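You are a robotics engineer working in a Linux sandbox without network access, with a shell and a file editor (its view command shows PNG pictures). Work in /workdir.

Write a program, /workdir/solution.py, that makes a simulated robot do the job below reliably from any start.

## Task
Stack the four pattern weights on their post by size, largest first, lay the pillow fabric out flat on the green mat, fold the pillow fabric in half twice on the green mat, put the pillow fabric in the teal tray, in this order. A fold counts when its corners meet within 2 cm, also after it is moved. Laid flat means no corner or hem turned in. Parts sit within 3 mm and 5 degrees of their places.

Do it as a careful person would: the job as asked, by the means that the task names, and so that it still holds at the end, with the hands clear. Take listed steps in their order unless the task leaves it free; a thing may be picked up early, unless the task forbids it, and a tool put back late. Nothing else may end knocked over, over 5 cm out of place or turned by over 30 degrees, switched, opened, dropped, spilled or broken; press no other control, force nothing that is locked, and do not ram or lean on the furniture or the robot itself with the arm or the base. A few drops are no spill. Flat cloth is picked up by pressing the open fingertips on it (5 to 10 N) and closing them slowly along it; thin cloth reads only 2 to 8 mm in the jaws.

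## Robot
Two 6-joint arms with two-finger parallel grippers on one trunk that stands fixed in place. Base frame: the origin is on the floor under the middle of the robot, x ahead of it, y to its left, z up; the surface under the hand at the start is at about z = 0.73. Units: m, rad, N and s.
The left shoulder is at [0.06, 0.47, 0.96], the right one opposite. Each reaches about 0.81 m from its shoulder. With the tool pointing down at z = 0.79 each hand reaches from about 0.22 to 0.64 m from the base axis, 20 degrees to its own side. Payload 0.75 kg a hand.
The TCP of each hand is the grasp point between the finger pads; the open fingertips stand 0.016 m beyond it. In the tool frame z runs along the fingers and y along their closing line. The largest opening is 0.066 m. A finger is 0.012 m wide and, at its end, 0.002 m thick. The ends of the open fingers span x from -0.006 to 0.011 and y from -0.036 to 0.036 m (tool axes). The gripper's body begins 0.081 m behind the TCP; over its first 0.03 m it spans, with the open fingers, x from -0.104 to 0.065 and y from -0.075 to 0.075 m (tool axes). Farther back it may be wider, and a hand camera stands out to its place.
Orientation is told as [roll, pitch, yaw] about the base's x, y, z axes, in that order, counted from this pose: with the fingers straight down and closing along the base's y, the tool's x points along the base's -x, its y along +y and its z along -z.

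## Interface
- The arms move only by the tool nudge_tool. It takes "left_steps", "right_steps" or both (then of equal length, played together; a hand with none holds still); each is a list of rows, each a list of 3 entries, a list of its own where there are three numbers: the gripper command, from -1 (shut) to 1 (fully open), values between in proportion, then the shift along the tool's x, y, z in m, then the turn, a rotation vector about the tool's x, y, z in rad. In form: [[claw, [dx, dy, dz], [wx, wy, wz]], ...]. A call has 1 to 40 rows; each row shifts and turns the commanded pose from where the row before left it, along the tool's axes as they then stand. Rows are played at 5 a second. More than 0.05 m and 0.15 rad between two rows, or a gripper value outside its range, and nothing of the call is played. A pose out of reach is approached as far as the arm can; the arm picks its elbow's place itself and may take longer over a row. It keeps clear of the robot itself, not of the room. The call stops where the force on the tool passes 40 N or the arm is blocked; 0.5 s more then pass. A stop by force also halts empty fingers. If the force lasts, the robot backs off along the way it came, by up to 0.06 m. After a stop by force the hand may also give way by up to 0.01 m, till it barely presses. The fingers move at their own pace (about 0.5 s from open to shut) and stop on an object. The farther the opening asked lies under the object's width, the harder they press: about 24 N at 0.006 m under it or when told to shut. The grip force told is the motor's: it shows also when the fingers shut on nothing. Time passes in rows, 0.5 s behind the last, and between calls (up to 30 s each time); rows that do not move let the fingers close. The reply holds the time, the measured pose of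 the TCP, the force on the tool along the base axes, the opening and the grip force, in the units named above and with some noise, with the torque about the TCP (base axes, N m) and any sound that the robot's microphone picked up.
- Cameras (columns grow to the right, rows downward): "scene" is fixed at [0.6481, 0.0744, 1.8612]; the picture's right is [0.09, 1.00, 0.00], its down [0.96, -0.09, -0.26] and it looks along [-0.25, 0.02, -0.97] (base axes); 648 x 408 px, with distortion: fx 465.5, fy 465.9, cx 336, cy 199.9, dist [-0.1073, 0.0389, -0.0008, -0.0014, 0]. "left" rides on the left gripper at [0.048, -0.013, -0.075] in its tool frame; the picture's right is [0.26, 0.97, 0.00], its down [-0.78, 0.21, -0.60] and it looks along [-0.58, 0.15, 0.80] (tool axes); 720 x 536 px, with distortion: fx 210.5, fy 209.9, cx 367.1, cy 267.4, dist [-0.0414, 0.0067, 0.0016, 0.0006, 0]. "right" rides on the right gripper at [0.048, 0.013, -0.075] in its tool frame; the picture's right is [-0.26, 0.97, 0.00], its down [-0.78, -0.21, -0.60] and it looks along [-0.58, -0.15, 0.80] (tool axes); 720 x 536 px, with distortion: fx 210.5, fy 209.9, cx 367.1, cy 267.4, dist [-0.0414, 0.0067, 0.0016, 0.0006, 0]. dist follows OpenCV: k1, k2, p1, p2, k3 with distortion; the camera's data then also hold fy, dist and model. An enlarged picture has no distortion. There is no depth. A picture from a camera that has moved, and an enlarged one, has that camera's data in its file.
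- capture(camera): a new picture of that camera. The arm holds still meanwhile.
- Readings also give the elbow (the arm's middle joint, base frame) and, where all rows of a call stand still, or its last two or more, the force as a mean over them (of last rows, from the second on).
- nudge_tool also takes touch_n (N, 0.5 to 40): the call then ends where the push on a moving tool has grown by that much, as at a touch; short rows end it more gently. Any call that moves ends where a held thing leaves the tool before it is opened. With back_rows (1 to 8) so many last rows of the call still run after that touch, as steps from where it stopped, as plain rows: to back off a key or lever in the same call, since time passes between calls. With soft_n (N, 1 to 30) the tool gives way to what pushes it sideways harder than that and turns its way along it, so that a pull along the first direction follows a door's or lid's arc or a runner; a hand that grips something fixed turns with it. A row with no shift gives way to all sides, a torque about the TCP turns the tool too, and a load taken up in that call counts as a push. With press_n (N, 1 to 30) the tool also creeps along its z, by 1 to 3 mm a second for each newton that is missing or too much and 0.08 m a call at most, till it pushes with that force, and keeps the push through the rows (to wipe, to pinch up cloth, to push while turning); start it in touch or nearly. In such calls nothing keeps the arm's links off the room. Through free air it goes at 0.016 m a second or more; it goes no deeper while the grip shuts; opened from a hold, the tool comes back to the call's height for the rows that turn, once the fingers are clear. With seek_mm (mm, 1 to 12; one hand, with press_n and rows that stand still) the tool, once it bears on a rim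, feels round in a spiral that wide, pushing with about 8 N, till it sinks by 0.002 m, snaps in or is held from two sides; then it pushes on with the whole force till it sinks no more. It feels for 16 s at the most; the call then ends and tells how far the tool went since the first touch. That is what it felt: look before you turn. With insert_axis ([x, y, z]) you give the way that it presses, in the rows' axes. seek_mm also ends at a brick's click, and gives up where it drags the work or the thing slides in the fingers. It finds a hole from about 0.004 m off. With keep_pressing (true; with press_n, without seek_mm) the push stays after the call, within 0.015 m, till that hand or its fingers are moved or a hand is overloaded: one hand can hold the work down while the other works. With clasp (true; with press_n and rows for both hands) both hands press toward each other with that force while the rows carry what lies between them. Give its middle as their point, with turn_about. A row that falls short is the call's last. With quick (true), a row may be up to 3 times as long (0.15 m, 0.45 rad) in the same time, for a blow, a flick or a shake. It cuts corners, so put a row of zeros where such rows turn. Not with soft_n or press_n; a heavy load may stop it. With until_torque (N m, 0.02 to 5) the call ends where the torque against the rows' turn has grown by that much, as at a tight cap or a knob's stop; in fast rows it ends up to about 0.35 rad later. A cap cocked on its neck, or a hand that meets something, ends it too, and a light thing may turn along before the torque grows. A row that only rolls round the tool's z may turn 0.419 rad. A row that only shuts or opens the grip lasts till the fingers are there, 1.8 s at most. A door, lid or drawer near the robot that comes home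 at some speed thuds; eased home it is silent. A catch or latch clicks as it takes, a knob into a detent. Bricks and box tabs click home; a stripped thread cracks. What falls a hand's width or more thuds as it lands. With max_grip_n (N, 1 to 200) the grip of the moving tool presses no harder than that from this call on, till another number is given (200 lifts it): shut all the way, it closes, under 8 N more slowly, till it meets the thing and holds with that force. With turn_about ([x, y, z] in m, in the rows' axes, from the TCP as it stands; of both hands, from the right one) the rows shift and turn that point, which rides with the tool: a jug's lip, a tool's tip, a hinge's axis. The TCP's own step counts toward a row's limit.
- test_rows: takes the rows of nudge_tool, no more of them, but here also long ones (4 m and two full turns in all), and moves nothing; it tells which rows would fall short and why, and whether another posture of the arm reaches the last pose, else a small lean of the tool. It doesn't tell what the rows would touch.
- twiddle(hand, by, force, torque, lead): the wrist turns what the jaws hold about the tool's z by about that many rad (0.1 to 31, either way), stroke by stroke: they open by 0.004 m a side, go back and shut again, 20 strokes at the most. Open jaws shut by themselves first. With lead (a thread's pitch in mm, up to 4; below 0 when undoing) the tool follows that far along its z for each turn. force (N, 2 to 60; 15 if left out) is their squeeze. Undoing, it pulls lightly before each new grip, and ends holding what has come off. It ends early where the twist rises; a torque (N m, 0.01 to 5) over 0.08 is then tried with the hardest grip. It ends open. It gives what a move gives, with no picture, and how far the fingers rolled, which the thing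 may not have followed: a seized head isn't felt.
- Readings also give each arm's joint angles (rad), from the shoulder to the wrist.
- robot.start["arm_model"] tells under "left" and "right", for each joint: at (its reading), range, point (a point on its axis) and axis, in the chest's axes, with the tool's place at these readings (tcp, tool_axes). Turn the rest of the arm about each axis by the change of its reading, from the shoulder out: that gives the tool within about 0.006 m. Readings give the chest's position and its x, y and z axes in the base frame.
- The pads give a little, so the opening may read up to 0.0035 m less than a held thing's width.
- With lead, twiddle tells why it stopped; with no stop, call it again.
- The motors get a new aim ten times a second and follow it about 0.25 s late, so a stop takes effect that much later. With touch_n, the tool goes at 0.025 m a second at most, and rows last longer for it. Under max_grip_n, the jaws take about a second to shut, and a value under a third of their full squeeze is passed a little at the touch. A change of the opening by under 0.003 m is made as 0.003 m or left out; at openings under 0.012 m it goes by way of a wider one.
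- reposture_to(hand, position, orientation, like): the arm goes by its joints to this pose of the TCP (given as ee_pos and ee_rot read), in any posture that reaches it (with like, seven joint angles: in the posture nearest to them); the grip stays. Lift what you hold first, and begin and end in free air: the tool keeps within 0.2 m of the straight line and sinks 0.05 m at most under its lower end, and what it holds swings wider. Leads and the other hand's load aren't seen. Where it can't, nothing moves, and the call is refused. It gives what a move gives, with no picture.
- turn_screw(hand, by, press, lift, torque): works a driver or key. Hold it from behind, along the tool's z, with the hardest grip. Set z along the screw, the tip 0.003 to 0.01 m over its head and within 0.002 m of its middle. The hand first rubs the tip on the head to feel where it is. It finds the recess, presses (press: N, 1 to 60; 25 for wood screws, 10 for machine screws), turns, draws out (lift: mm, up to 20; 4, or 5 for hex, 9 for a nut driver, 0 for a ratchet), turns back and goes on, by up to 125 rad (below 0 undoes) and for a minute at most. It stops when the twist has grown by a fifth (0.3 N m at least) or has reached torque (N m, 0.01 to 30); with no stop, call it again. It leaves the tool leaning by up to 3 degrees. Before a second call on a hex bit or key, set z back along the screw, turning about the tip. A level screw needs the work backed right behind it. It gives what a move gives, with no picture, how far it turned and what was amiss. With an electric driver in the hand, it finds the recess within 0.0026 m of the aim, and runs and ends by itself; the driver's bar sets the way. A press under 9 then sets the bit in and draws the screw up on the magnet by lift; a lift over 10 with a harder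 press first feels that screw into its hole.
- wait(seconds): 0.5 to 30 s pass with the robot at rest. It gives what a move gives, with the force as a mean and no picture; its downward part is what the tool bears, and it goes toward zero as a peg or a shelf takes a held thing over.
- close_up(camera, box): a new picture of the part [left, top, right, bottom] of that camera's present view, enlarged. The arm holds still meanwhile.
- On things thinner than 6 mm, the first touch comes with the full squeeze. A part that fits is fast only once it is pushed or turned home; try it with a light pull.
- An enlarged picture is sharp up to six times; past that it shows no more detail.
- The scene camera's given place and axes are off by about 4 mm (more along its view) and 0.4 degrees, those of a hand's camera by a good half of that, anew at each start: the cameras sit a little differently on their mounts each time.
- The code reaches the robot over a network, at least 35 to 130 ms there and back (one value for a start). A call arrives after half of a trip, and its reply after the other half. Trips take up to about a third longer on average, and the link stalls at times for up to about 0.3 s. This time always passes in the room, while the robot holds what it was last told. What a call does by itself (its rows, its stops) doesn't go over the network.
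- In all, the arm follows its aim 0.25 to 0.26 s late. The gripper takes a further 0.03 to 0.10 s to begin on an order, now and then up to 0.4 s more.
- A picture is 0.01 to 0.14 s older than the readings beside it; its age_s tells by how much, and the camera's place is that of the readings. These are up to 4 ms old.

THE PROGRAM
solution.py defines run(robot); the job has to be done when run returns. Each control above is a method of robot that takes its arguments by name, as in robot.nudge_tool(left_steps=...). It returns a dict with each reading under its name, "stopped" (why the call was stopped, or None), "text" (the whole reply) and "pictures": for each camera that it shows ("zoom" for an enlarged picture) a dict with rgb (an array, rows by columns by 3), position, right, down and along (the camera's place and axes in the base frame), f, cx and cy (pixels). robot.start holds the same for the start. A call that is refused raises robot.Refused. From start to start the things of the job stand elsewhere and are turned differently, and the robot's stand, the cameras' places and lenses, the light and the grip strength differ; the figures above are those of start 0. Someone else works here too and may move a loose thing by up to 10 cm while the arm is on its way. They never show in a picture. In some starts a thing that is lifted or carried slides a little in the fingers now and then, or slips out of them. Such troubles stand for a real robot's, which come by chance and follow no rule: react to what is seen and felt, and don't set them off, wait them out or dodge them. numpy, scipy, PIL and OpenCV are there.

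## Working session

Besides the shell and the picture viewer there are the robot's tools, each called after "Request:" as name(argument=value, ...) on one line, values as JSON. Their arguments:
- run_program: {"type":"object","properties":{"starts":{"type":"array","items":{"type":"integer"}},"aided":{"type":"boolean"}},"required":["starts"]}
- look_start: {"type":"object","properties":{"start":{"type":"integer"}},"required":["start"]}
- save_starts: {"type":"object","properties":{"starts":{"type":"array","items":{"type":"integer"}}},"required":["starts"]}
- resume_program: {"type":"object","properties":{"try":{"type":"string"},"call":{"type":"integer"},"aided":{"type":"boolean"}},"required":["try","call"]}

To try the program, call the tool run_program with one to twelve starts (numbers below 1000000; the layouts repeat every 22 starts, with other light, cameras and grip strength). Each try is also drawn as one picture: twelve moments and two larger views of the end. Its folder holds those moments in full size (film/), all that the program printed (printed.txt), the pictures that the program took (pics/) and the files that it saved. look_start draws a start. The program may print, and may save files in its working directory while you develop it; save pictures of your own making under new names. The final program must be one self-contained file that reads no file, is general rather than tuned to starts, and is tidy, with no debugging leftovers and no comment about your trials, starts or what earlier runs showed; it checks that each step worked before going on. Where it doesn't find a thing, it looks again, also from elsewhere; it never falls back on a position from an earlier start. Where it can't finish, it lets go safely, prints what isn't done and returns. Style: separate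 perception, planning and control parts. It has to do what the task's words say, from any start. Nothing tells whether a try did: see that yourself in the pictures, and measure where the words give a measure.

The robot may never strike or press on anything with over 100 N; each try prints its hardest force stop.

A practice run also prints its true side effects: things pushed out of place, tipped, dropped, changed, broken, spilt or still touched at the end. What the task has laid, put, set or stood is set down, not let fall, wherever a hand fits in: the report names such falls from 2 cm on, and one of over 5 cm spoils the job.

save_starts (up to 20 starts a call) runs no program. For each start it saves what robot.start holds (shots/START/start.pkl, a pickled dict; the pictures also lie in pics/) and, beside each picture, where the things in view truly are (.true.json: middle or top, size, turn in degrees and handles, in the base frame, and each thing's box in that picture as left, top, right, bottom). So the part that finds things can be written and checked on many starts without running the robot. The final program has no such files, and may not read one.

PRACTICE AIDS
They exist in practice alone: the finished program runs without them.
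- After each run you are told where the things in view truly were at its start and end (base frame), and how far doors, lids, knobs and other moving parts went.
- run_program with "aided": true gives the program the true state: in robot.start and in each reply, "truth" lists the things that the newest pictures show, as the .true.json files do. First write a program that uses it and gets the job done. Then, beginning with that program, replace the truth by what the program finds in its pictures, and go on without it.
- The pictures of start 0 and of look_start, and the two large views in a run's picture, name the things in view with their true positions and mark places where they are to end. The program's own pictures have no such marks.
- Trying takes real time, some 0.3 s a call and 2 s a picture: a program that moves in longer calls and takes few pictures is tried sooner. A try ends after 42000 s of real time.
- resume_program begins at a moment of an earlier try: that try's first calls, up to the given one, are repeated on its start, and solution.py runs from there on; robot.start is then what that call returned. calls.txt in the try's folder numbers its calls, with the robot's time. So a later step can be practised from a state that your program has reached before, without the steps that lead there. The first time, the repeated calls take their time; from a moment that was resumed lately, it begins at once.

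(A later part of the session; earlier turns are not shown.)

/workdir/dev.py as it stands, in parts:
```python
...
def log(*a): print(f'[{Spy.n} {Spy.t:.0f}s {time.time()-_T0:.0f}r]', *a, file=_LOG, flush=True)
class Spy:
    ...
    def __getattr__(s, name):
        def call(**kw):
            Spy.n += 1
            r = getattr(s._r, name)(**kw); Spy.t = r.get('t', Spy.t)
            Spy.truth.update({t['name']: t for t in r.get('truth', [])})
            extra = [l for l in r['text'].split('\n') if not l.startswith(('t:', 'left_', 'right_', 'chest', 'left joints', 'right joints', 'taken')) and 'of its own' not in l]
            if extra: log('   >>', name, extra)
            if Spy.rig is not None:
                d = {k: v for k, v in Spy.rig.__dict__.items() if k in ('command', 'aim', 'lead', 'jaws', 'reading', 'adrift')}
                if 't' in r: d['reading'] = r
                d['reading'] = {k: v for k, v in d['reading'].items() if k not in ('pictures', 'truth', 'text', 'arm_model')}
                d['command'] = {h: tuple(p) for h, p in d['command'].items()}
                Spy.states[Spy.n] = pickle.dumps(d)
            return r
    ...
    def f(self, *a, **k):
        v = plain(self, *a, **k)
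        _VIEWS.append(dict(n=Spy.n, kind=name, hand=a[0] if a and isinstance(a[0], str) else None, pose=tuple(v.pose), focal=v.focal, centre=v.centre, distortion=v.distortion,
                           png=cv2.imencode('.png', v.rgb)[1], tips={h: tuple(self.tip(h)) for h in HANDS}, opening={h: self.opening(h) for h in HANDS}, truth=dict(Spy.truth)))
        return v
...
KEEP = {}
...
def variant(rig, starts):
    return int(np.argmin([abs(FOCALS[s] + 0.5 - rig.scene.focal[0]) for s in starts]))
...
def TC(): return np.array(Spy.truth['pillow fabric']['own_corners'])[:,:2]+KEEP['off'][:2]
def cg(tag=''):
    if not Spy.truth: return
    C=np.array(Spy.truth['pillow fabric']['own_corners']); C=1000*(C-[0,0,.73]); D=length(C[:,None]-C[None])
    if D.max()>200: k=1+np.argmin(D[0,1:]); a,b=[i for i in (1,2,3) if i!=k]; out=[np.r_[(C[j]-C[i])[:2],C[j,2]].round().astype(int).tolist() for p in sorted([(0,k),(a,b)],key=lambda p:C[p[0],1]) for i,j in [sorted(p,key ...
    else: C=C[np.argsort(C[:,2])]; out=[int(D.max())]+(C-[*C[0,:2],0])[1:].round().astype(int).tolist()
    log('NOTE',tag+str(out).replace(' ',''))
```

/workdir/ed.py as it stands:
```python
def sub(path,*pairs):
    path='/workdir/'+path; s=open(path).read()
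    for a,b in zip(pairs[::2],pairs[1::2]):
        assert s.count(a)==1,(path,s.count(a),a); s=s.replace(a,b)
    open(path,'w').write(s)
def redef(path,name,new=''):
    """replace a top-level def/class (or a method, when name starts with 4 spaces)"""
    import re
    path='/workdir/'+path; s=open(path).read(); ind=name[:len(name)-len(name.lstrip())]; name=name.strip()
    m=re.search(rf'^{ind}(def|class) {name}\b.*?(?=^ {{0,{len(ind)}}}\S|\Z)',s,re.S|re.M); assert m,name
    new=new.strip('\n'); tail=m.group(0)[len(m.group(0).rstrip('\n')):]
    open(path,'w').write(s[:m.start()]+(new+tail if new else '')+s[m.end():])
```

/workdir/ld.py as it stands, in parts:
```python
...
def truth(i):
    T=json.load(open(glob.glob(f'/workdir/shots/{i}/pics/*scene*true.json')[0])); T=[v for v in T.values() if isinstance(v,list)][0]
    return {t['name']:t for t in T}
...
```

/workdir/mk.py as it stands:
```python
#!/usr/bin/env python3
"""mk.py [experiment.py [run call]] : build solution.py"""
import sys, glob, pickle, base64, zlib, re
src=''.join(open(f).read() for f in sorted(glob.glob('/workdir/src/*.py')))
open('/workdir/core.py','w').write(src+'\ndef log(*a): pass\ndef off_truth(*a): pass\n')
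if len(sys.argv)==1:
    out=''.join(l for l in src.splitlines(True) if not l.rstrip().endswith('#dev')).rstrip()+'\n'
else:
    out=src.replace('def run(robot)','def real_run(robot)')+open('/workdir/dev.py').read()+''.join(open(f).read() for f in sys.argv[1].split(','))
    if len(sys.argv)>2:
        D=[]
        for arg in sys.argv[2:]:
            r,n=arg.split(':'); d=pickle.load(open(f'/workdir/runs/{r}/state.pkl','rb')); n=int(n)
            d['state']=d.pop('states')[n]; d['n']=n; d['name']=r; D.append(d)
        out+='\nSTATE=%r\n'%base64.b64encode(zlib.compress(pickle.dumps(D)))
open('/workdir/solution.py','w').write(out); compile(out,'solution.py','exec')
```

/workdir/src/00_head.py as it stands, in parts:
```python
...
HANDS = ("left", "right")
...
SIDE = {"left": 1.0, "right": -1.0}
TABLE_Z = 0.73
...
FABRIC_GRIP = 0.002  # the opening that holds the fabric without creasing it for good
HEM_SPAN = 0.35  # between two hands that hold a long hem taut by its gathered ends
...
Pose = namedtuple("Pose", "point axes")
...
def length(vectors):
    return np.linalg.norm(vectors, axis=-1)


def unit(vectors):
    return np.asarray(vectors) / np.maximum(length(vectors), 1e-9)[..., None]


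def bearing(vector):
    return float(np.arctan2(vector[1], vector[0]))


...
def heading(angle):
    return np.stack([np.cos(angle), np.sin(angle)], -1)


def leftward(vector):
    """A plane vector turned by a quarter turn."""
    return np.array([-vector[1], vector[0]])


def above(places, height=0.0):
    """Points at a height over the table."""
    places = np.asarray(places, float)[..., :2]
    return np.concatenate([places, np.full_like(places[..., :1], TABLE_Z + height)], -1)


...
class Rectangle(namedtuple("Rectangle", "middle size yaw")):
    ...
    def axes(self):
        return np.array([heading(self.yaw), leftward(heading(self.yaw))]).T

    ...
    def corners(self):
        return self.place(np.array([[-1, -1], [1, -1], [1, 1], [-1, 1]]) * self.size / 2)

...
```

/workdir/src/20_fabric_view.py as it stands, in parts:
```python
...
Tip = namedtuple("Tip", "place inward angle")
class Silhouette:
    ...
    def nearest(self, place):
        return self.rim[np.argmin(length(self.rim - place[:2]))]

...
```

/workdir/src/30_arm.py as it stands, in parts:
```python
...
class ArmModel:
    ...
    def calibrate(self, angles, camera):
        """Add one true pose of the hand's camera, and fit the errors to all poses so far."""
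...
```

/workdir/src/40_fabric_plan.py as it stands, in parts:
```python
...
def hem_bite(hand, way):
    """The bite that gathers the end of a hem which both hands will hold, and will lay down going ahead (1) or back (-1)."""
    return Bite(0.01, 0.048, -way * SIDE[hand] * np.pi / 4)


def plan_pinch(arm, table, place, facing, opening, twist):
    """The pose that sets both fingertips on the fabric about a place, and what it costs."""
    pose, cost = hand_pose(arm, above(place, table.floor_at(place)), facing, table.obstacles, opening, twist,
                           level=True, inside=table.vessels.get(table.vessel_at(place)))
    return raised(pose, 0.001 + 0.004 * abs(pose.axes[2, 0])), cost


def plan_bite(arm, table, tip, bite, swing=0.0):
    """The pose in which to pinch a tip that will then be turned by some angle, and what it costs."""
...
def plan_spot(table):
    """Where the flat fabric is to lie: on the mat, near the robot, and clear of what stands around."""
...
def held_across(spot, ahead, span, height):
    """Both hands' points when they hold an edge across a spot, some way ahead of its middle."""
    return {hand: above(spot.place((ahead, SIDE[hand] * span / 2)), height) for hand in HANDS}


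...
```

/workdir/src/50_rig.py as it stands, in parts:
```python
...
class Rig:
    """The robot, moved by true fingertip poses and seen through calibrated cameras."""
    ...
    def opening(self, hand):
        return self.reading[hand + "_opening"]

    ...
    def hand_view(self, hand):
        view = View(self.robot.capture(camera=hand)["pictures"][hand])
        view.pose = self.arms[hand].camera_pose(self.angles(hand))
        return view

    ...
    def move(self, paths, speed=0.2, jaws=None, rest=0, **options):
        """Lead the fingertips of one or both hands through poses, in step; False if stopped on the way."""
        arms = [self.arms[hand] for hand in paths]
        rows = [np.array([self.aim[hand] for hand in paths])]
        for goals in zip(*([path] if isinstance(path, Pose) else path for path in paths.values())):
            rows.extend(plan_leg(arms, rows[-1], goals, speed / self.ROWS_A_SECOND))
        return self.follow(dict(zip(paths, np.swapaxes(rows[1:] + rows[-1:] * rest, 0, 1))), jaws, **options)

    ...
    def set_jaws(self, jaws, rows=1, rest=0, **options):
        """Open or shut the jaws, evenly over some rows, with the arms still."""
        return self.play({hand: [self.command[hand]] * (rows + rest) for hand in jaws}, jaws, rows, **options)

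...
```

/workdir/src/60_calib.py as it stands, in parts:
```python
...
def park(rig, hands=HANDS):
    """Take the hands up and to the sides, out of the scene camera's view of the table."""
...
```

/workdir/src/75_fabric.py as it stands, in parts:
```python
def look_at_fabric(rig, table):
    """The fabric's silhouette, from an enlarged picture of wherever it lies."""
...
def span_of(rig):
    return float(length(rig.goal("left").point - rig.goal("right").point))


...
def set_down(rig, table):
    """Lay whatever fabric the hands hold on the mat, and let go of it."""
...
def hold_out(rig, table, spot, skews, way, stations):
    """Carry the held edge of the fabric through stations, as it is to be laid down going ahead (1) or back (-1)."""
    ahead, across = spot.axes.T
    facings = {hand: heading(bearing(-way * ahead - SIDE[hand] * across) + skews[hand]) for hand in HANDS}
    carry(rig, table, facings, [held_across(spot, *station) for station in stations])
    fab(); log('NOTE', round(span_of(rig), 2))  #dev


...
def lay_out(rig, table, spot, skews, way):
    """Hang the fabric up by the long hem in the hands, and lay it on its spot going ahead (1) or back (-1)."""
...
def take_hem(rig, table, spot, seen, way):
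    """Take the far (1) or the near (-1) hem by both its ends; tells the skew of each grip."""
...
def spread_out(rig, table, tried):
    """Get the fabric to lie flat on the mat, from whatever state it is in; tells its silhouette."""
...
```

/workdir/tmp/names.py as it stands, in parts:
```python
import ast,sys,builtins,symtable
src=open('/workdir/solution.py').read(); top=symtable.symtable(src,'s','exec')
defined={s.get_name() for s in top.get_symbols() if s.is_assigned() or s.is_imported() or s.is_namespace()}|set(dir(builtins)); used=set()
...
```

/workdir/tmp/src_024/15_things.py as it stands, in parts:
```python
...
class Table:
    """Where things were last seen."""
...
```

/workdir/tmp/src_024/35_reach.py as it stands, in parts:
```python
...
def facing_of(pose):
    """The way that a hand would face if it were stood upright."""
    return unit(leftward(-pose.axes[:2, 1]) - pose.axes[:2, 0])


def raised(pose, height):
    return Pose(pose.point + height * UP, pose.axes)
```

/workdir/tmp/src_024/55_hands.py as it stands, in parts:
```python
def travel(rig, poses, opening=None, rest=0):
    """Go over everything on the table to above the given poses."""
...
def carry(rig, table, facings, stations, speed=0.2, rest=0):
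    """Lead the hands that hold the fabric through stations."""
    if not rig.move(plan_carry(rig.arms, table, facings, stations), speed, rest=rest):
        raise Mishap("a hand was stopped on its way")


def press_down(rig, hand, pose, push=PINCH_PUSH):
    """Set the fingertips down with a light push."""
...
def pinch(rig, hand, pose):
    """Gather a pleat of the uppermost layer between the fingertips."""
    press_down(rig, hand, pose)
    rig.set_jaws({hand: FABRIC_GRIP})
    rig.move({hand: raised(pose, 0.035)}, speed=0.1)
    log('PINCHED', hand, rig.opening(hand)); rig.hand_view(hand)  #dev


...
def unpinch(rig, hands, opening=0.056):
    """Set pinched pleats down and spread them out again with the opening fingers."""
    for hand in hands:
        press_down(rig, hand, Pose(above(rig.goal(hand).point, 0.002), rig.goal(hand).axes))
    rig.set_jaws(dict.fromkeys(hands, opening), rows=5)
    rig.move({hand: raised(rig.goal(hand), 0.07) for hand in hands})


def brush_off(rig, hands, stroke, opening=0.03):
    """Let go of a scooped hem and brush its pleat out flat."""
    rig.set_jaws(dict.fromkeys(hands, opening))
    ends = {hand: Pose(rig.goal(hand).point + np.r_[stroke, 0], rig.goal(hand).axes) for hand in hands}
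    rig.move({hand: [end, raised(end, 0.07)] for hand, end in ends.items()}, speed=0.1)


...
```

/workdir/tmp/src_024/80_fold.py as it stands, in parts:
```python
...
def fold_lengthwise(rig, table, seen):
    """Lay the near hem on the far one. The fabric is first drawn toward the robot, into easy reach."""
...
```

```bash
cd /workdir && cat > e20.py <<'E'
STARTS=[0,1,2,3,4,5,8,7,10,13,16,18]
def TC3(): return np.array(Spy.truth['pillow fabric']['own_corners'])+KEEP['off']
def pour1(rig,table,spot,seen):
    ahead,across=spot.axes.T; skews=take_hem(rig,table,spot,seen,-1); S=HEM_SPAN
    hold_out(rig,table,spot,skews,-1,[(-0.1,S-0.005,0.14),(-0.05,S-0.005,0.37),(-0.16,S,0.345),(-0.16,S,0.315),(-0.045,S,0.235),(0.045,S,0.16)])
    look_at_fabric(rig,table); [rig.hand_view(h) for h in HANDS]
    C=TC3(); low=C[np.argsort(C[:,2])[:2]]; low=dict(zip(('right','left'),sorted(low[:,:2],key=lambda p:p[1]))); KEEP['before']=TC()
    across=unit(low['left']-low['right']); ahead=-leftward(across)
    ends={h:low[h]+0.012*ahead-SIDE[h]*0.036*across for h in HANDS}
    F={h:heading(bearing(ahead-SIDE[h]*across)+skews[h]) for h in HANDS}
    carry(rig,table,F,[{h:above(ends[h]+s*ahead,z) for h in HANDS} for s,z in ((0.075,0.1),(0.02,0.04))],0.12)
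    [rig.hand_view(h) for h in HANDS]
    carry(rig,table,F,[{h:above(ends[h],0.009) for h in HANDS}],0.1)
    unpinch(rig,HANDS); return -1
def crease1(rig,table,spot,seen):
    ahead,across=seen.box.axes.T; c=[t.place for t in seen.corners()]
    for h,m in (('right',c[0]+c[1]),('left',c[2]+c[3])):
        pose=plan_pinch(rig.arms[h],table,seen.nearest(m/2)-SIDE[h]*0.02*across,-SIDE[h]*across,0.048,0.0)[0]
        travel(rig,{h:pose},0.048); pinch(rig,h,pose)
    S=max(span_of(rig),0.395)+0.004; F={h:-SIDE[h]*spot.axes[:,1] for h in HANDS}
    carry(rig,table,F,[held_across(spot,a,S,z) for a,z in ((0,0.1),(0,0.2),(-0.16,0.19))],0.15,rest=2)
    rig.hand_view('left'); cg('hang'); KEEP['before']=TC()
    carry(rig,table,F,[held_across(spot,a,S,z) for a,z in ((-0.16,0.16),(-0.07,0.115),(0.02,0.04),(0.04,0.012))],0.12)
    rig.hand_view('left'); cg('down')
    brush_off(rig,HANDS,0.015*spot.axes[:,0],0.02); return -1
def flip1(rig,table,spot,seen): fold_lengthwise(rig,table,seen); return 1
def top_tip(h,way,k): return Tip(TC()[k],unit(np.array([-way,-SIDE[h]])),1.57)
def light_pinch(rig,table,h,tip,way,push):
    pose=plan_bite(rig.arms[h],table,tip,hem_bite(h,way))[0]; travel(rig,{h:pose},0.048)
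    press_down(rig,h,raised(pose,0.002),push); rig.set_jaws({h:FABRIC_GRIP}); return pose
def repair(rig,table,way,tops,lows,push):
    for h,t,l in zip(('right','left'),tops,lows):
        C=TC(); miss=C[l]-C[t]
        if 0.008<length(miss)<0.05:
            pose=light_pinch(rig,table,h,top_tip(h,way,t),way,push)
            rig.move({h:[raised(pose,0.025),Pose(pose.point+np.r_[miss,0.025],pose.axes)]},speed=0.1); rig.hand_view(h)
            log('NOTE',f'fix{h[0]} p{push} z',(1000*(TC3()[[t,l],2]-TABLE_Z)).round().tolist(),rig.opening(h))
            rig.move({h:Pose(pose.point+np.r_[miss,0.008],pose.axes)},speed=0.1); unpinch(rig,[h]); park(rig,[h]); look_at_fabric(rig,table); cg('rep')
def main(robot):
    rig=Rig(robot); table=Table(calibrate(rig)); v=variant(rig,STARTS); tried=[]; n=v
    while Spy.t<430:
        try:
            seen=spread_out(rig,table,tried); spot=plan_spot(table); log('NOTE FLAT',round(Spy.t)); C=TC(); o=np.argsort(C[:,0]); tops=sorted(o[:2],key=lambda k:C[k,1]); lows=sorted(o[2:],key=lambda k:C[k,1])
            n+=1; f=[pour1,crease1,pour1,crease1,flip1][n%5]; log('NOTE',f.__name__); push=[4,6,9][n%3]
            way=f(rig,table,spot,seen); park(rig); seen=look_at_fabric(rig,table); cg('F1'); log('NOTE moved',(1000*length(TC()-KEEP['before'])[lows]).round().tolist())
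            repair(rig,table,way,tops,lows,push)
            if Spy.t>430: break
            skews={}
            for h,t,l in zip(('right','left'),tops,lows):
                tip=top_tip(h,way,t); pose=light_pinch(rig,table,h,tip,way,push); skews[h]=bearing(facing_of(pose))-bearing(tip.inward)
                rig.move({h:[raised(pose,0.035),Pose(pose.point+[0,0.03*(h=='right'),0.035],pose.axes)]},speed=0.1); rig.hand_view(h)
                log('NOTE',f'open{h[0]} p{push} z',(1000*(TC3()[[t,l],2]-TABLE_Z)).round().tolist(),rig.opening(h))
            lay_out(rig,table,spot,skews,way)
        except Mishap as e:
            log('NOTE MISHAP',e); set_down(rig,table)
E
python3 - <<'E'
import sys; sys.path.insert(0,'/workdir')
from ed import *
sub('dev.py',"'taken')) and","'taken', 'stops so far')) and")
E
./mk.py e20.py && python3 tmp/names.py 2>&1 | grep -v ^unused | head; cat tmp/names.py | head -20; ls tmp/*.py | tr '\n' ' '
```

```text
undefined scoop_near_hem in fold_lengthwise
undefined PREFER in lambda
undefined STATE in restore
never used: ['fold_across', 'put_in_tray', 'restore', 'run', 'slide', 'stack_weights', 'true_obstacles']
methods unused: []
import ast,sys,builtins,symtable
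src=open('/workdir/solution.py').read(); top=symtable.symtable(src,'s','exec')
defined={s.get_name() for s in top.get_symbols() if s.is_assigned() or s.is_imported() or s.is_namespace()}|set(dir(builtins)); used=set()
def walk(t):
    for s in t.get_symbols():
        if s.is_referenced() and (s.is_global() or t is top):
            used.add(s.get_name())
            if s.get_name() not in defined: print('undefined',s.get_name(),'in',t.get_name())
        elif t is not top and t.get_type()=='function' and s.is_local() and not s.is_referenced() and s.get_name() not in('_','self') and not any(c.lookup(s.get_name()).is_free() for c in t.get_children() if s.get_name() in c.get_identifiers()): print('unused',s.get_name(),'in',t.get_name())
    for c in t.get_children(): walk(c)
walk(top); print('never used:',sorted(defined-used-set(dir(builtins))))
attrs={n.attr for n in ast.walk(ast.parse(src)) if isinstance(n,ast.Attribute)}
print('methods unused:',[f.name for c in ast.walk(ast.parse(src)) if isinstance(c,ast.ClassDef) for f in c.body if isinstance(f,ast.FunctionDef) and f.name not in attrs and not f.name.startswith('__')])
tmp/flat.py tmp/g1.py tmp/g2.py tmp/heap.py tmp/names.py tmp/p1.py tmp/st.py tmp/t1.py tmp/t2.py tmp/t3.py tmp/t4.py tmp/t5.py tmp/trk.py tmp/v.py tmp/v1.py tmp/v2.py tmp/v3.py 
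```

```bash
cd /workdir && ls && wc -l src/* && cat e20.py && cat mk.py
```

```text
cam.py
core.py
cors.py
dev.py
e1.py
e10.py
e11.py
e12.py
e13.py
e14.py
e15.py
e16.py
e17.py
e18.py
e19.py
e2.py
e20.py
e3.py
e4.py
e5.py
e6.py
e7.py
e8.py
e9.py
ed.py
fitm.py
kin.py
ld.py
mk.py
mont.py
pick.py
pics
reg.py
runs
shots
solution.py
src
start0
summ.py
tmp
tops.py
xb.py
xf.py
xlib.py
  135 src/00_head.py
  191 src/10_view.py
  119 src/15_things.py
  124 src/20_fabric_view.py
  129 src/30_arm.py
   59 src/35_reach.py
   26 src/38_weight_plan.py
  113 src/40_fabric_plan.py
  165 src/50_rig.py
   97 src/55_hands.py
   58 src/60_calib.py
  140 src/65_weights.py
  166 src/75_fabric.py
   83 src/80_fold.py
 1605 total
STARTS=[0,1,2,3,4,5,8,7,10,13,16,18]
def TC3(): return np.array(Spy.truth['pillow fabric']['own_corners'])+KEEP['off']
def pour1(rig,table,spot,seen):
    ahead,across=spot.axes.T; skews=take_hem(rig,table,spot,seen,-1); S=HEM_SPAN
    hold_out(rig,table,spot,skews,-1,[(-0.1,S-0.005,0.14),(-0.05,S-0.005,0.37),(-0.16,S,0.345),(-0.16,S,0.315),(-0.045,S,0.235),(0.045,S,0.16)])
    look_at_fabric(rig,table); [rig.hand_view(h) for h in HANDS]
    C=TC3(); low=C[np.argsort(C[:,2])[:2]]; low=dict(zip(('right','left'),sorted(low[:,:2],key=lambda p:p[1]))); KEEP['before']=TC()
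    across=unit(low['left']-low['right']); ahead=-leftward(across)
    ends={h:low[h]+0.012*ahead-SIDE[h]*0.036*across for h in HANDS}
    F={h:heading(bearing(ahead-SIDE[h]*across)+skews[h]) for h in HANDS}
    carry(rig,table,F,[{h:above(ends[h]+s*ahead,z) for h in HANDS} for s,z in ((0.075,0.1),(0.02,0.04))],0.12)
    [rig.hand_view(h) for h in HANDS]
    carry(rig,table,F,[{h:above(ends[h],0.009) for h in HANDS}],0.1)
    unpinch(rig,HANDS); return -1
def crease1(rig,table,spot,seen):
    ahead,across=seen.box.axes.T; c=[t.place for t in seen.corners()]
    for h,m in (('right',c[0]+c[1]),('left',c[2]+c[3])):
        pose=plan_pinch(rig.arms[h],table,seen.nearest(m/2)-SIDE[h]*0.02*across,-SIDE[h]*across,0.048,0.0)[0]
        travel(rig,{h:pose},0.048); pinch(rig,h,pose)
    S=max(span_of(rig),0.395)+0.004; F={h:-SIDE[h]*spot.axes[:,1] for h in HANDS}
    carry(rig,table,F,[held_across(spot,a,S,z) for a,z in ((0,0.1),(0,0.2),(-0.16,0.19))],0.15,rest=2)
    rig.hand_view('left'); cg('hang'); KEEP['before']=TC()
    carry(rig,table,F,[held_across(spot,a,S,z) for a,z in ((-0.16,0.16),(-0.07,0.115),(0.02,0.04),(0.04,0.012))],0.12)
    rig.hand_view('left'); cg('down')
    brush_off(rig,HANDS,0.015*spot.axes[:,0],0.02); return -1
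def flip1(rig,table,spot,seen): fold_lengthwise(rig,table,seen); return 1
def top_tip(h,way,k): return Tip(TC()[k],unit(np.array([-way,-SIDE[h]])),1.57)
def light_pinch(rig,table,h,tip,way,push):
    pose=plan_bite(rig.arms[h],table,tip,hem_bite(h,way))[0]; travel(rig,{h:pose},0.048)
    press_down(rig,h,raised(pose,0.002),push); rig.set_jaws({h:FABRIC_GRIP}); return pose
def repair(rig,table,way,tops,lows,push):
    for h,t,l in zip(('right','left'),tops,lows):
        C=TC(); miss=C[l]-C[t]
        if 0.008<length(miss)<0.05:
            pose=light_pinch(rig,table,h,top_tip(h,way,t),way,push)
            rig.move({h:[raised(pose,0.025),Pose(pose.point+np.r_[miss,0.025],pose.axes)]},speed=0.1); rig.hand_view(h)
            log('NOTE',f'fix{h[0]} p{push} z',(1000*(TC3()[[t,l],2]-TABLE_Z)).round().tolist(),rig.opening(h))
            rig.move({h:Pose(pose.point+np.r_[miss,0.008],pose.axes)},speed=0.1); unpinch(rig,[h]); park(rig,[h]); look_at_fabric(rig,table); cg('rep')
def main(robot):
    rig=Rig(robot); table=Table(calibrate(rig)); v=variant(rig,STARTS); tried=[]; n=v
    while Spy.t<430:
        try:
            seen=spread_out(rig,table,tried); spot=plan_spot(table); log('NOTE FLAT',round(Spy.t)); C=TC(); o=np.argsort(C[:,0]); tops=sorted(o[:2],key=lambda k:C[k,1]); lows=sorted(o[2:],key=lambda k:C[k,1])
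            n+=1; f=[pour1,crease1,pour1,crease1,flip1][n%5]; log('NOTE',f.__name__); push=[4,6,9][n%3]
            way=f(rig,table,spot,seen); park(rig); seen=look_at_fabric(rig,table); cg('F1'); log('NOTE moved',(1000*length(TC()-KEEP['before'])[lows]).round().tolist())
            repair(rig,table,way,tops,lows,push)
            if Spy.t>430: break
            skews={}
            for h,t,l in zip(('right','left'),tops,lows):
                tip=top_tip(h,way,t); pose=light_pinch(rig,table,h,tip,way,push); skews[h]=bearing(facing_of(pose))-bearing(tip.inward)
                rig.move({h:[raised(pose,0.035),Pose(pose.point+[0,0.03*(h=='right'),0.035],pose.axes)]},speed=0.1); rig.hand_view(h)
                log('NOTE',f'open{h[0]} p{push} z',(1000*(TC3()[[t,l],2]-TABLE_Z)).round().tolist(),rig.opening(h))
            lay_out(rig,table,spot,skews,way)
        except Mishap as e:
            log('NOTE MISHAP',e); set_down(rig,table)
#!/usr/bin/env python3
"""mk.py [experiment.py [run call]] : build solution.py"""
import sys, glob, pickle, base64, zlib, re
src=''.join(open(f).read() for f in sorted(glob.glob('/workdir/src/*.py')))
open('/workdir/core.py','w').write(src+'\ndef log(*a): pass\ndef off_truth(*a): pass\n')
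if len(sys.argv)==1:
    out=''.join(l for l in src.splitlines(True) if not l.rstrip().endswith('#dev')).rstrip()+'\n'
else:
    out=src.replace('def run(robot)','def real_run(robot)')+open('/workdir/dev.py').read()+''.join(open(f).read() for f in sys.argv[1].split(','))
    if len(sys.argv)>2:
        D=[]
        for arg in sys.argv[2:]:
            r,n=arg.split(':'); d=pickle.load(open(f'/workdir/runs/{r}/state.pkl','rb')); n=int(n)
            d['state']=d.pop('states')[n]; d['n']=n; d['name']=r; D.append(d)
        out+='\nSTATE=%r\n'%base64.b64encode(zlib.compress(pickle.dumps(D)))
open('/workdir/solution.py','w').write(out); compile(out,'solution.py','exec')
```

```bash
cd /workdir && cat src/00_head.py src/10_view.py src/20_fabric_view.py
```

```text
"""Stack the pattern weights on their post, then spread, fold and put away the pillow fabric.

Parts, in order: geometry, perception (pictures to places), planning (places to
hand poses), control (hand poses to robot calls) and the job that ties them up.

All places are told in the base frame as pinned to the cutting mat: its inch grid
is the target against which the scene camera and both arms are calibrated.
"""
import re
from collections import namedtuple
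from itertools import product

import cv2
import numpy as np
from scipy import ndimage
from scipy.interpolate import interp1d
from scipy.optimize import least_squares
from scipy.spatial.transform import Rotation

HANDS = ("left", "right")
OTHER = {"left": "right", "right": "left"}
SIDE = {"left": 1.0, "right": -1.0}
TABLE_Z = 0.73
GRID_PITCH = 0.0254
MAT_SIZE = np.array([0.42, 0.52])
FULL_OPENING = 0.066
FINGERTIP = np.array([0.003, 0.0, 0.0155])  # from the TCP, in tool axes
FABRIC_SIZE = np.array([0.31, 0.435])
WEIGHT_DIAMETERS = (0.058, 0.050, 0.042, 0.034)
WEIGHT_THICKNESS = 0.014
WEIGHT_HOLE = 0.011
WEIGHT_UNDER_TIPS = 0.0025  # how far a held weight stands out below the fingertips
POST_BASE_DIAMETER = 0.09
POST_BASE_HEIGHT = 0.012
POST_HEIGHT = 0.084
TRAVEL_HEIGHT = 0.125
PINCH_PUSH = 9.0
FABRIC_GRIP = 0.002  # the opening that holds the fabric without creasing it for good
HEM_SPAN = 0.35  # between two hands that hold a long hem taut by its gathered ends
SCOOP_RUN_UP = 0.008  # how far outside a hem the outer finger is set down
SCOOP_TILT = 0.05
TOOL_DOWN = np.diag([-1.0, 1.0, -1.0])
UP = np.array([0.0, 0.0, 1.0])


class StepFailed(Exception):
    """A step of the job cannot be completed."""


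class Mishap(Exception):
    """The fabric has not gone as meant, and has to be taken up afresh."""


# ======================================================================== geometry

Pose = namedtuple("Pose", "point axes")


def turn(vector):
    """Rotation matrix of a rotation vector."""
    return cv2.Rodrigues(np.asarray(vector, float))[0]


def turn_vector(matrix):
    return Rotation.from_matrix(matrix).as_rotvec()


def length(vectors):
    return np.linalg.norm(vectors, axis=-1)


def unit(vectors):
    return np.asarray(vectors) / np.maximum(length(vectors), 1e-9)[..., None]


def bearing(vector):
    return float(np.arctan2(vector[1], vector[0]))


def wrapped(angle):
    return (angle + np.pi) % (2 * np.pi) - np.pi


def heading(angle):
    return np.stack([np.cos(angle), np.sin(angle)], -1)


def leftward(vector):
    """A plane vector turned by a quarter turn."""
    return np.array([-vector[1], vector[0]])


def above(places, height=0.0):
    """Points at a height over the table."""
    places = np.asarray(places, float)[..., :2]
    return np.concatenate([places, np.full_like(places[..., :1], TABLE_Z + height)], -1)


def blend(first, second, share):
    swing = turn_vector(first.axes.T @ second.axes)
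    return Pose(first.point + share * (second.point - first.point), first.axes @ turn(share * swing))


class Rectangle(namedtuple("Rectangle", "middle size yaw")):
    """A rectangle on the table; its first axis is the one nearer to the base's x."""

    @classmethod
    def around(cls, places):
        middle, size, degrees = cv2.minAreaRect(np.float32(places[:, :2] * 1000))
        quarters = round(degrees / 90)
        size = size[::-1] if quarters % 2 else size
        return cls(np.array(middle) / 1000, np.array(size) / 1000, np.radians(degrees - 90 * quarters))

    @property
    def axes(self):
        return np.array([heading(self.yaw), leftward(heading(self.yaw))]).T

    @property
    def corners(self):
        return self.place(np.array([[-1, -1], [1, -1], [1, 1], [-1, 1]]) * self.size / 2)

    def grown(self, margin):
        return self._replace(size=self.size + 2 * margin)

    def place(self, local):
        return self.middle + np.asarray(local) @ self.axes.T

    def local(self, places):
        return (np.asarray(places)[..., :2] - self.middle) @ self.axes

    def depth(self, places):
        """How far places lie inside the outline; negative outside."""
        return (self.size / 2 - np.abs(self.local(places))).min(-1)


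# ====================================================================== perception

class View:
    """A picture with the pose and the lens of its camera."""

    def __init__(self, picture):
        self.rgb = np.ascontiguousarray(picture["rgb"], np.uint8)
        axes = np.array([picture["right"], picture["down"], picture["along"]]).T
        self.pose = Pose(np.array(picture["position"], float), turn(turn_vector(axes)))
        self.focal = np.array([picture["f"], picture.get("fy", picture["f"])], float)
        self.centre = np.array([picture["cx"], picture["cy"]], float)
        self.distortion = np.array(picture.get("dist", np.zeros(5)), float)

    @property
    def size(self):
        return np.array(self.rgb.shape[1::-1])

    def pixels(self, points):
        """Where points show in the picture; far outside it for those out of view."""
        local = (np.asarray(points) - self.pose.point) @ self.pose.axes
        x, y = np.moveaxis(np.clip(local[..., :2] / np.maximum(local[..., 2:], 1e-4), -4, 4), -1, 0)
        k1, k2, p1, p2, k3 = self.distortion
        r = x * x + y * y
        gain = 1 + r * (k1 + r * (k2 + r * k3))
        bent = [x * gain + 2 * p1 * x * y + p2 * (r + 2 * x * x),
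                y * gain + 2 * p2 * x * y + p1 * (r + 2 * y * y)]
        return self.centre + self.focal * np.stack(bent, -1)

    def rays(self, pixels):
        lens = np.array([[self.focal[0], 0, self.centre[0]], [0, self.focal[1], self.centre[1]], [0, 0, 1]])
        flat = cv2.undistortPointsIter(np.asarray(pixels, float).reshape(-1, 1, 2), lens, self.distortion,
                                       None, None, (cv2.TERM_CRITERIA_COUNT, 25, 0)).reshape(-1, 2)
        return unit(np.c_[flat, np.ones(len(flat))] @ self.pose.axes.T)

    def box_around(self, points):
        """The part of the picture that holds these points: left, top, right, bottom."""
        pixels = self.pixels(points)
        low = np.clip(np.floor(pixels.min(0)), 0, self.size - 16)
        high = np.clip(np.ceil(pixels.max(0)), low + 16, self.size)
        return [int(value) for value in (*low, *high)]

    def sample(self, points, image=None):
        """Colours (or another image's values) at a two-way array of points; zero out of view."""
        pixels = np.float32(np.clip(self.pixels(points), -9, 9999))
        return cv2.remap(self.rgb if image is None else image, pixels[..., 0], pixels[..., 1], cv2.INTER_LINEAR)


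def hit_level(origin, rays, height=0.0):
    """Where rays meet the level plane at a height over the table."""
    return origin[:2] + rays[:, :2] * ((TABLE_Z + height - origin[2]) / rays[:, 2:])


class TopView:
    """A picture redrawn as a square map of a level plane: rows run along x, columns along y."""

    def __init__(self, view, middle, reach, step, height=0.0):
        self.step = step
        self.origin = np.asarray(middle)[:2] - reach
        count = int(round(2 * reach / step)) + 1
        self.places = self.origin + step * np.moveaxis(np.mgrid[:count, :count], 0, -1)
        self.rgb = view.sample(above(self.places, height))

    def disc(self, diameter):
        width = 2 * int(round(diameter / self.step / 2)) + 1
        return cv2.getStructuringElement(cv2.MORPH_ELLIPSE, (width, width))

    def opened(self, mask, diameter):
        return cv2.morphologyEx(np.uint8(mask), cv2.MORPH_OPEN, self.disc(diameter)) > 0

    def closed(self, mask, diameter):
        return cv2.morphologyEx(np.uint8(mask), cv2.MORPH_CLOSE, self.disc(diameter)) > 0

    def area(self, mask):
        return np.count_nonzero(mask) * self.step ** 2

    def patches(self, mask, least_area):
        """The mask's connected parts with their holes filled, largest first."""
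        labels, _ = ndimage.label(mask)
        areas = np.bincount(labels.ravel())[1:] * self.step ** 2
        return [ndimage.binary_fill_holes(labels == k + 1) for k in np.argsort(-areas) if areas[k] >= least_area]

    def outline(self, mask):
        """Places along the rim of a patch, anticlockwise."""
        rims, _ = cv2.findContours(np.uint8(mask), cv2.RETR_EXTERNAL, cv2.CHAIN_APPROX_NONE)
        return self.origin + self.step * max(rims, key=len)[:, 0, ::-1]


def hue_saturation_value(rgb):
    """Hue in degrees; saturation and value from 0 to 1."""
    return cv2.split(cv2.cvtColor(cv2.GaussianBlur(np.float32(rgb) / 255, (0, 0), 1.0), cv2.COLOR_RGB2HSV))


def mat_coloured(rgb):
    hue, saturation, value = hue_saturation_value(rgb)
    return (hue > 100) & (hue < 172) & (saturation > 0.1) & (value > 0.14)


def wood_coloured(rgb):
    hue, saturation, value = hue_saturation_value(rgb)
    return (hue > 24) & (hue < 65) & (saturation > 0.08) & (value > 0.45)


def find_mat(view):
    top = TopView(view, (0.5, 0.0), 0.6, 0.002)
    for patch in top.patches(top.opened(top.closed(mat_coloured(top.rgb), 0.006), 0.02), 0.1):
        seen = Rectangle.around(top.outline(patch))
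        if np.abs(seen.size - MAT_SIZE).max() < 0.03:
            return seen._replace(size=MAT_SIZE)
    return None


def grid_line_pixels(rgb):
    """Pixels on the middles of the mat's pale lines, and the lines' directions there."""
    on_mat = cv2.morphologyEx(np.uint8(mat_coloured(rgb)), cv2.MORPH_CLOSE, np.ones((3, 3)))
    on_mat = cv2.erode(on_mat, np.ones((9, 9))) > 0
    light = cv2.GaussianBlur(np.log(np.float32(rgb).mean(2) + 10), (0, 0), 1.3)
    dy, dx = np.gradient(light)
    (dxy, dxx), dyy = np.gradient(dx), np.gradient(dy, axis=0)
    crest = np.maximum(np.hypot((dxx - dyy) / 2, dxy) - (dxx + dyy) / 2, 1e-9) * on_mat + 1e-9
    if on_mat.sum() < 2000:
        return np.zeros((0, 2)), np.zeros((0, 2))
    at = np.nonzero(crest > min(0.008, np.percentile(crest[on_mat], 85)))
    sine, cosine = (cv2.GaussianBlur(part * crest ** 2, (0, 0), 2)[at] for part in (-2 * dxy, dyy - dxx))
    across = heading(np.arctan2(sine, cosine) / 2)
    offset = (dx[at] * across[:, 0] + dy[at] * across[:, 1]) / crest[at]
    keep = np.nonzero(np.abs(offset) < 0.6)[0]
    keep = keep[::len(keep) // 2500 + 1]
    return (np.c_[at[1], at[0]] + across * offset[:, None])[keep], across[keep, ::-1] * [1, -1]


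def camera_pose_on_mat(view, mat, far_off=False):
    """The camera's true pose, from the grid in its picture and its rough pose; None if unclear.

    far_off: the rough pose may be wrong by several degrees and by whole cells."""
    pixels, along = grid_line_pixels(view.rgb)
    if len(pixels) < 400:
        return None
    mat_axes = turn(mat.yaw * UP)
    rays = view.rays(pixels) @ mat_axes
    normals = unit(np.cross(rays, view.rays(pixels + along) @ mat_axes))
    swing = np.zeros(3)
    for scale in (0.08, 0.03) if far_off else ():
        swing = least_squares(lambda w: np.abs(normals @ turn(w).T)[:, :2].min(1), swing,
                              loss="arctan", f_scale=scale).x
    slant = np.abs(normals @ turn(swing).T)[:, :2]
    keep = (slant.min(1) < 0.1) & (rays[:, 2] < -0.45)
    rays, axis = rays[keep], slant[keep].argmax(1)
    if np.bincount(axis, minlength=2).min() < 100:
        return None

    def in_cells(guess):
        places = hit_level(guess[3:], rays @ turn(guess[:3]).T)
        return places[np.arange(len(axis)), axis] / GRID_PITCH - 0.5

    def miss(guess):
        off_line = (in_cells(guess) + 0.5) % 1 - 0.5
        return off_line * GRID_PITCH * rays[:, 2] ** 2 * view.focal[0] / (guess[5] - TABLE_Z)

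    def phases(guess):
        waves = np.exp(2j * np.pi * in_cells(guess))
        return np.array([waves[axis == k].mean() for k in (0, 1)])

    rough = mat.local(view.pose.point)
    guess = max((np.r_[swing, rough, view.pose.point[2] + rise] for rise in np.arange(-0.02, 0.02, 0.001)),
                key=lambda option: np.abs(phases(option)).sum())
    guess[3:5] -= np.angle(phases(guess)) / (2 * np.pi) * GRID_PITCH
    for scale in (2.0, 0.7):
        guess = least_squares(miss, guess, loss="arctan", f_scale=scale, x_scale="jac", max_nfev=60).x
    if np.mean(np.abs(miss(guess)) < 0.7) < 0.75 or length(guess[:3]) > 0.25:
        return None
    axes = mat_axes @ turn(guess[:3]) @ mat_axes.T @ view.pose.axes
    guess[3:5] -= np.round((guess[3:5] - rough) / GRID_PITCH) * GRID_PITCH
    pose = Pose(np.r_[mat.place(guess[3:5]), guess[5]], axes)
    return match_mat_outline(view, mat, pose) if far_off else pose


def match_mat_outline(view, mat, pose):
    """Shift a camera pose by the whole grid cells that make the mat's outline fit its picture."""
    rows, columns = np.mgrid[2:view.size[1]:5, 2:view.size[0]:5].reshape(2, -1)
    rays = view.rays(np.c_[columns, rows]) @ view.pose.axes @ pose.axes.T
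    green, wood = (hit_level(pose.point, rays[test(view.rgb)[rows, columns] & (rays[:, 2] < -0.3)])
                   for test in (mat_coloured, wood_coloured))

    def misfit(shift):
        wrong = np.sum(mat.depth(green + shift) < -0.003) + np.sum(mat.depth(wood + shift) > 0.003)
        return wrong + 10 * length(shift) / GRID_PITCH

    shift = min((mat.axes @ cells * GRID_PITCH for cells in product((-1, 0, 1), repeat=2)), key=misfit)
    return Pose(pose.point + np.r_[shift, 0], pose.axes)


def tint(rgb):
    """How far colours lie from green toward magenta: about 0 for grey, and the same in light and shade."""
    light = np.log(cv2.GaussianBlur(np.float32(rgb), (0, 0), 1.0) + 12)
    return light @ np.float32([1, -2, 1])


def fabric_patches(top):
    """The parts of a map that show the orange and lavender print, largest first."""
    hue, saturation, value = hue_saturation_value(top.rgb)
    tints = tint(top.rgb)
    orange = (hue > 5) & (hue < 28) & (saturation > 0.4) & (tints > 0.13)
    if top.area(orange) < 2e-4:
        return []
    bright = value > 0.4 * np.median(value[orange])
    printed = (tints > np.median(tints[orange]) - 0.27) & (bright | (saturation > 0.35))
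    printed &= cv2.dilate(np.uint8(orange & bright), top.disc(0.036)) > 0
    return top.patches(top.opened(top.closed(printed, 0.003), 0.003), 4e-4)


Tip = namedtuple("Tip", "place inward angle")


class Silhouette:
    """The fabric's outline on the table."""

    SPACING = 0.002
    OPEN_CORNER = 2.02  # the widest angle that an open corner shows

    def __init__(self, top, patch):
        self.area = top.area(patch)
        self.middle = top.places[patch].mean(0)
        rim = ndimage.gaussian_filter1d(top.outline(patch), 1.5, axis=0, mode="wrap")
        run = np.r_[0, np.cumsum(length(np.diff(rim, axis=0)))]
        self.rim = np.stack([np.interp(np.arange(0, run[-1], self.SPACING), run, part) for part in rim.T], -1)
        self.box = Rectangle.around(self.rim)

    def depth(self, place):
        """How far a place lies inside the outline; negative outside."""
        return cv2.pointPolygonTest(np.float32(self.rim), (float(place[0]), float(place[1])), True)

    def stretch(self, place, distance):
        """The rim from a place on for some way: anticlockwise, or back if the distance is negative."""
        steps = np.arange(int(abs(distance) / self.SPACING) + 1) * int(np.sign(distance))
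        return self.rim[(np.argmin(length(self.rim - place)) + steps) % len(self.rim)]

    def tip_at(self, place):
        ahead, behind = (unit(self.stretch(place, way)[-1] - place) for way in (0.045, -0.045))
        angle = (bearing(behind) - bearing(ahead)) % (2 * np.pi)
        return Tip(place, heading(bearing(ahead) + angle / 2), angle)

    def tip_toward(self, direction):
        return self.tip_at(self.rim[np.argmax(self.rim @ direction)])

    def tips(self):
        """The outline's pointed places, anticlockwise."""
        angles = np.array([self.tip_at(place).angle for place in self.rim])
        sharpest = angles == ndimage.minimum_filter1d(angles, 31, mode="wrap")
        return [self.tip_at(place) for place in self.rim[sharpest & (angles < 2.3)]]

    def corners(self):
        """The four outermost tips: near right, far right, far left, near left."""
        return [self.tip_toward(self.box.axes @ np.sign(self.box.local(corner))) for corner in self.box.corners]

    def nearest(self, place):
        return self.rim[np.argmin(length(self.rim - place[:2]))]

    def hem(self, way):
        """The corners of the far (1) or the near (-1) hem, by the hand on their side."""
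        return dict(zip(("right", "left"), self.corners()[1:3] if way > 0 else self.corners()[::3]))

    def bluntness(self, corner):
        """The angle at a corner's very end: it is wide where the corner is turned in or under."""
        ahead, behind = (unit(self.stretch(corner.place, way)[-1] - corner.place) for way in (0.016, -0.016))
        return float(np.arccos(ahead @ behind))

    def disorder(self, way):
        """Zero for a far (1) or near (-1) hem that lies at full length with open corners, and more the worse it lies."""
        right, left = self.hem(way).values()
        return (max(self.bluntness(right), self.bluntness(left), self.OPEN_CORNER) - self.OPEN_CORNER
                + 10 * max(FABRIC_SIZE[1] - 0.02 - length(left.place - right.place), 0))

    def sides(self):
        """The lengths from corner to corner: right, far, left, near."""
        places = np.array([corner.place for corner in self.corners()])
        return length(np.roll(places, -1, axis=0) - places)

    def deepest_dent(self):
        """How far the rim falls back behind the straight lines from corner to corner."""
        places = np.array([corner.place for corner in self.corners()])
        return max(-self.depth(place) for place in np.linspace(places, np.roll(places, 1, axis=0), 30).reshape(-1, 2))

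    def is_flat(self):
        return (self.area > 0.972 * FABRIC_SIZE.prod() and max(map(self.bluntness, self.corners())) < self.OPEN_CORNER
                and np.all(self.sides() > np.tile(FABRIC_SIZE, 2) - 0.02) and self.deepest_dent() < 0.013)


def tip_near(view, tip):
    """A tip of the fabric as a closer picture shows it; None if it is gone."""
    top = TopView(view, tip.place, 0.13, 0.001, 0.002)
    patches = fabric_patches(top)
    if not patches:
        return None
    seen = Silhouette(top, patches[0])
    near = seen.rim[length(seen.rim - tip.place) < 0.022]
    return tip._replace(place=near[np.argmin(near @ tip.inward)]) if len(near) else None


def corner_near(view, near, outward):
    """The outermost place of the fabric in a diagonal direction, near where a corner should be."""
    top = TopView(view, near, 0.1, 0.001, 0.003)
    patches = fabric_patches(top)
    if not patches:
        return None
    place = Silhouette(top, patches[0]).tip_toward(outward).place + 0.002 * unit(outward)
    return place if np.abs(place - near).max() < 0.085 else None


def fabric_extent(view):
    """A rectangle around the fabric, wherever it is on the table; None if it is not to be seen."""
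    top = TopView(view, (0.5, 0.0), 0.75, 0.002, 0.02)
    patches = [patch for patch in fabric_patches(top) if top.area(patch) > 0.004]
    return Rectangle.around(top.outline(patches[0])) if patches else None
```

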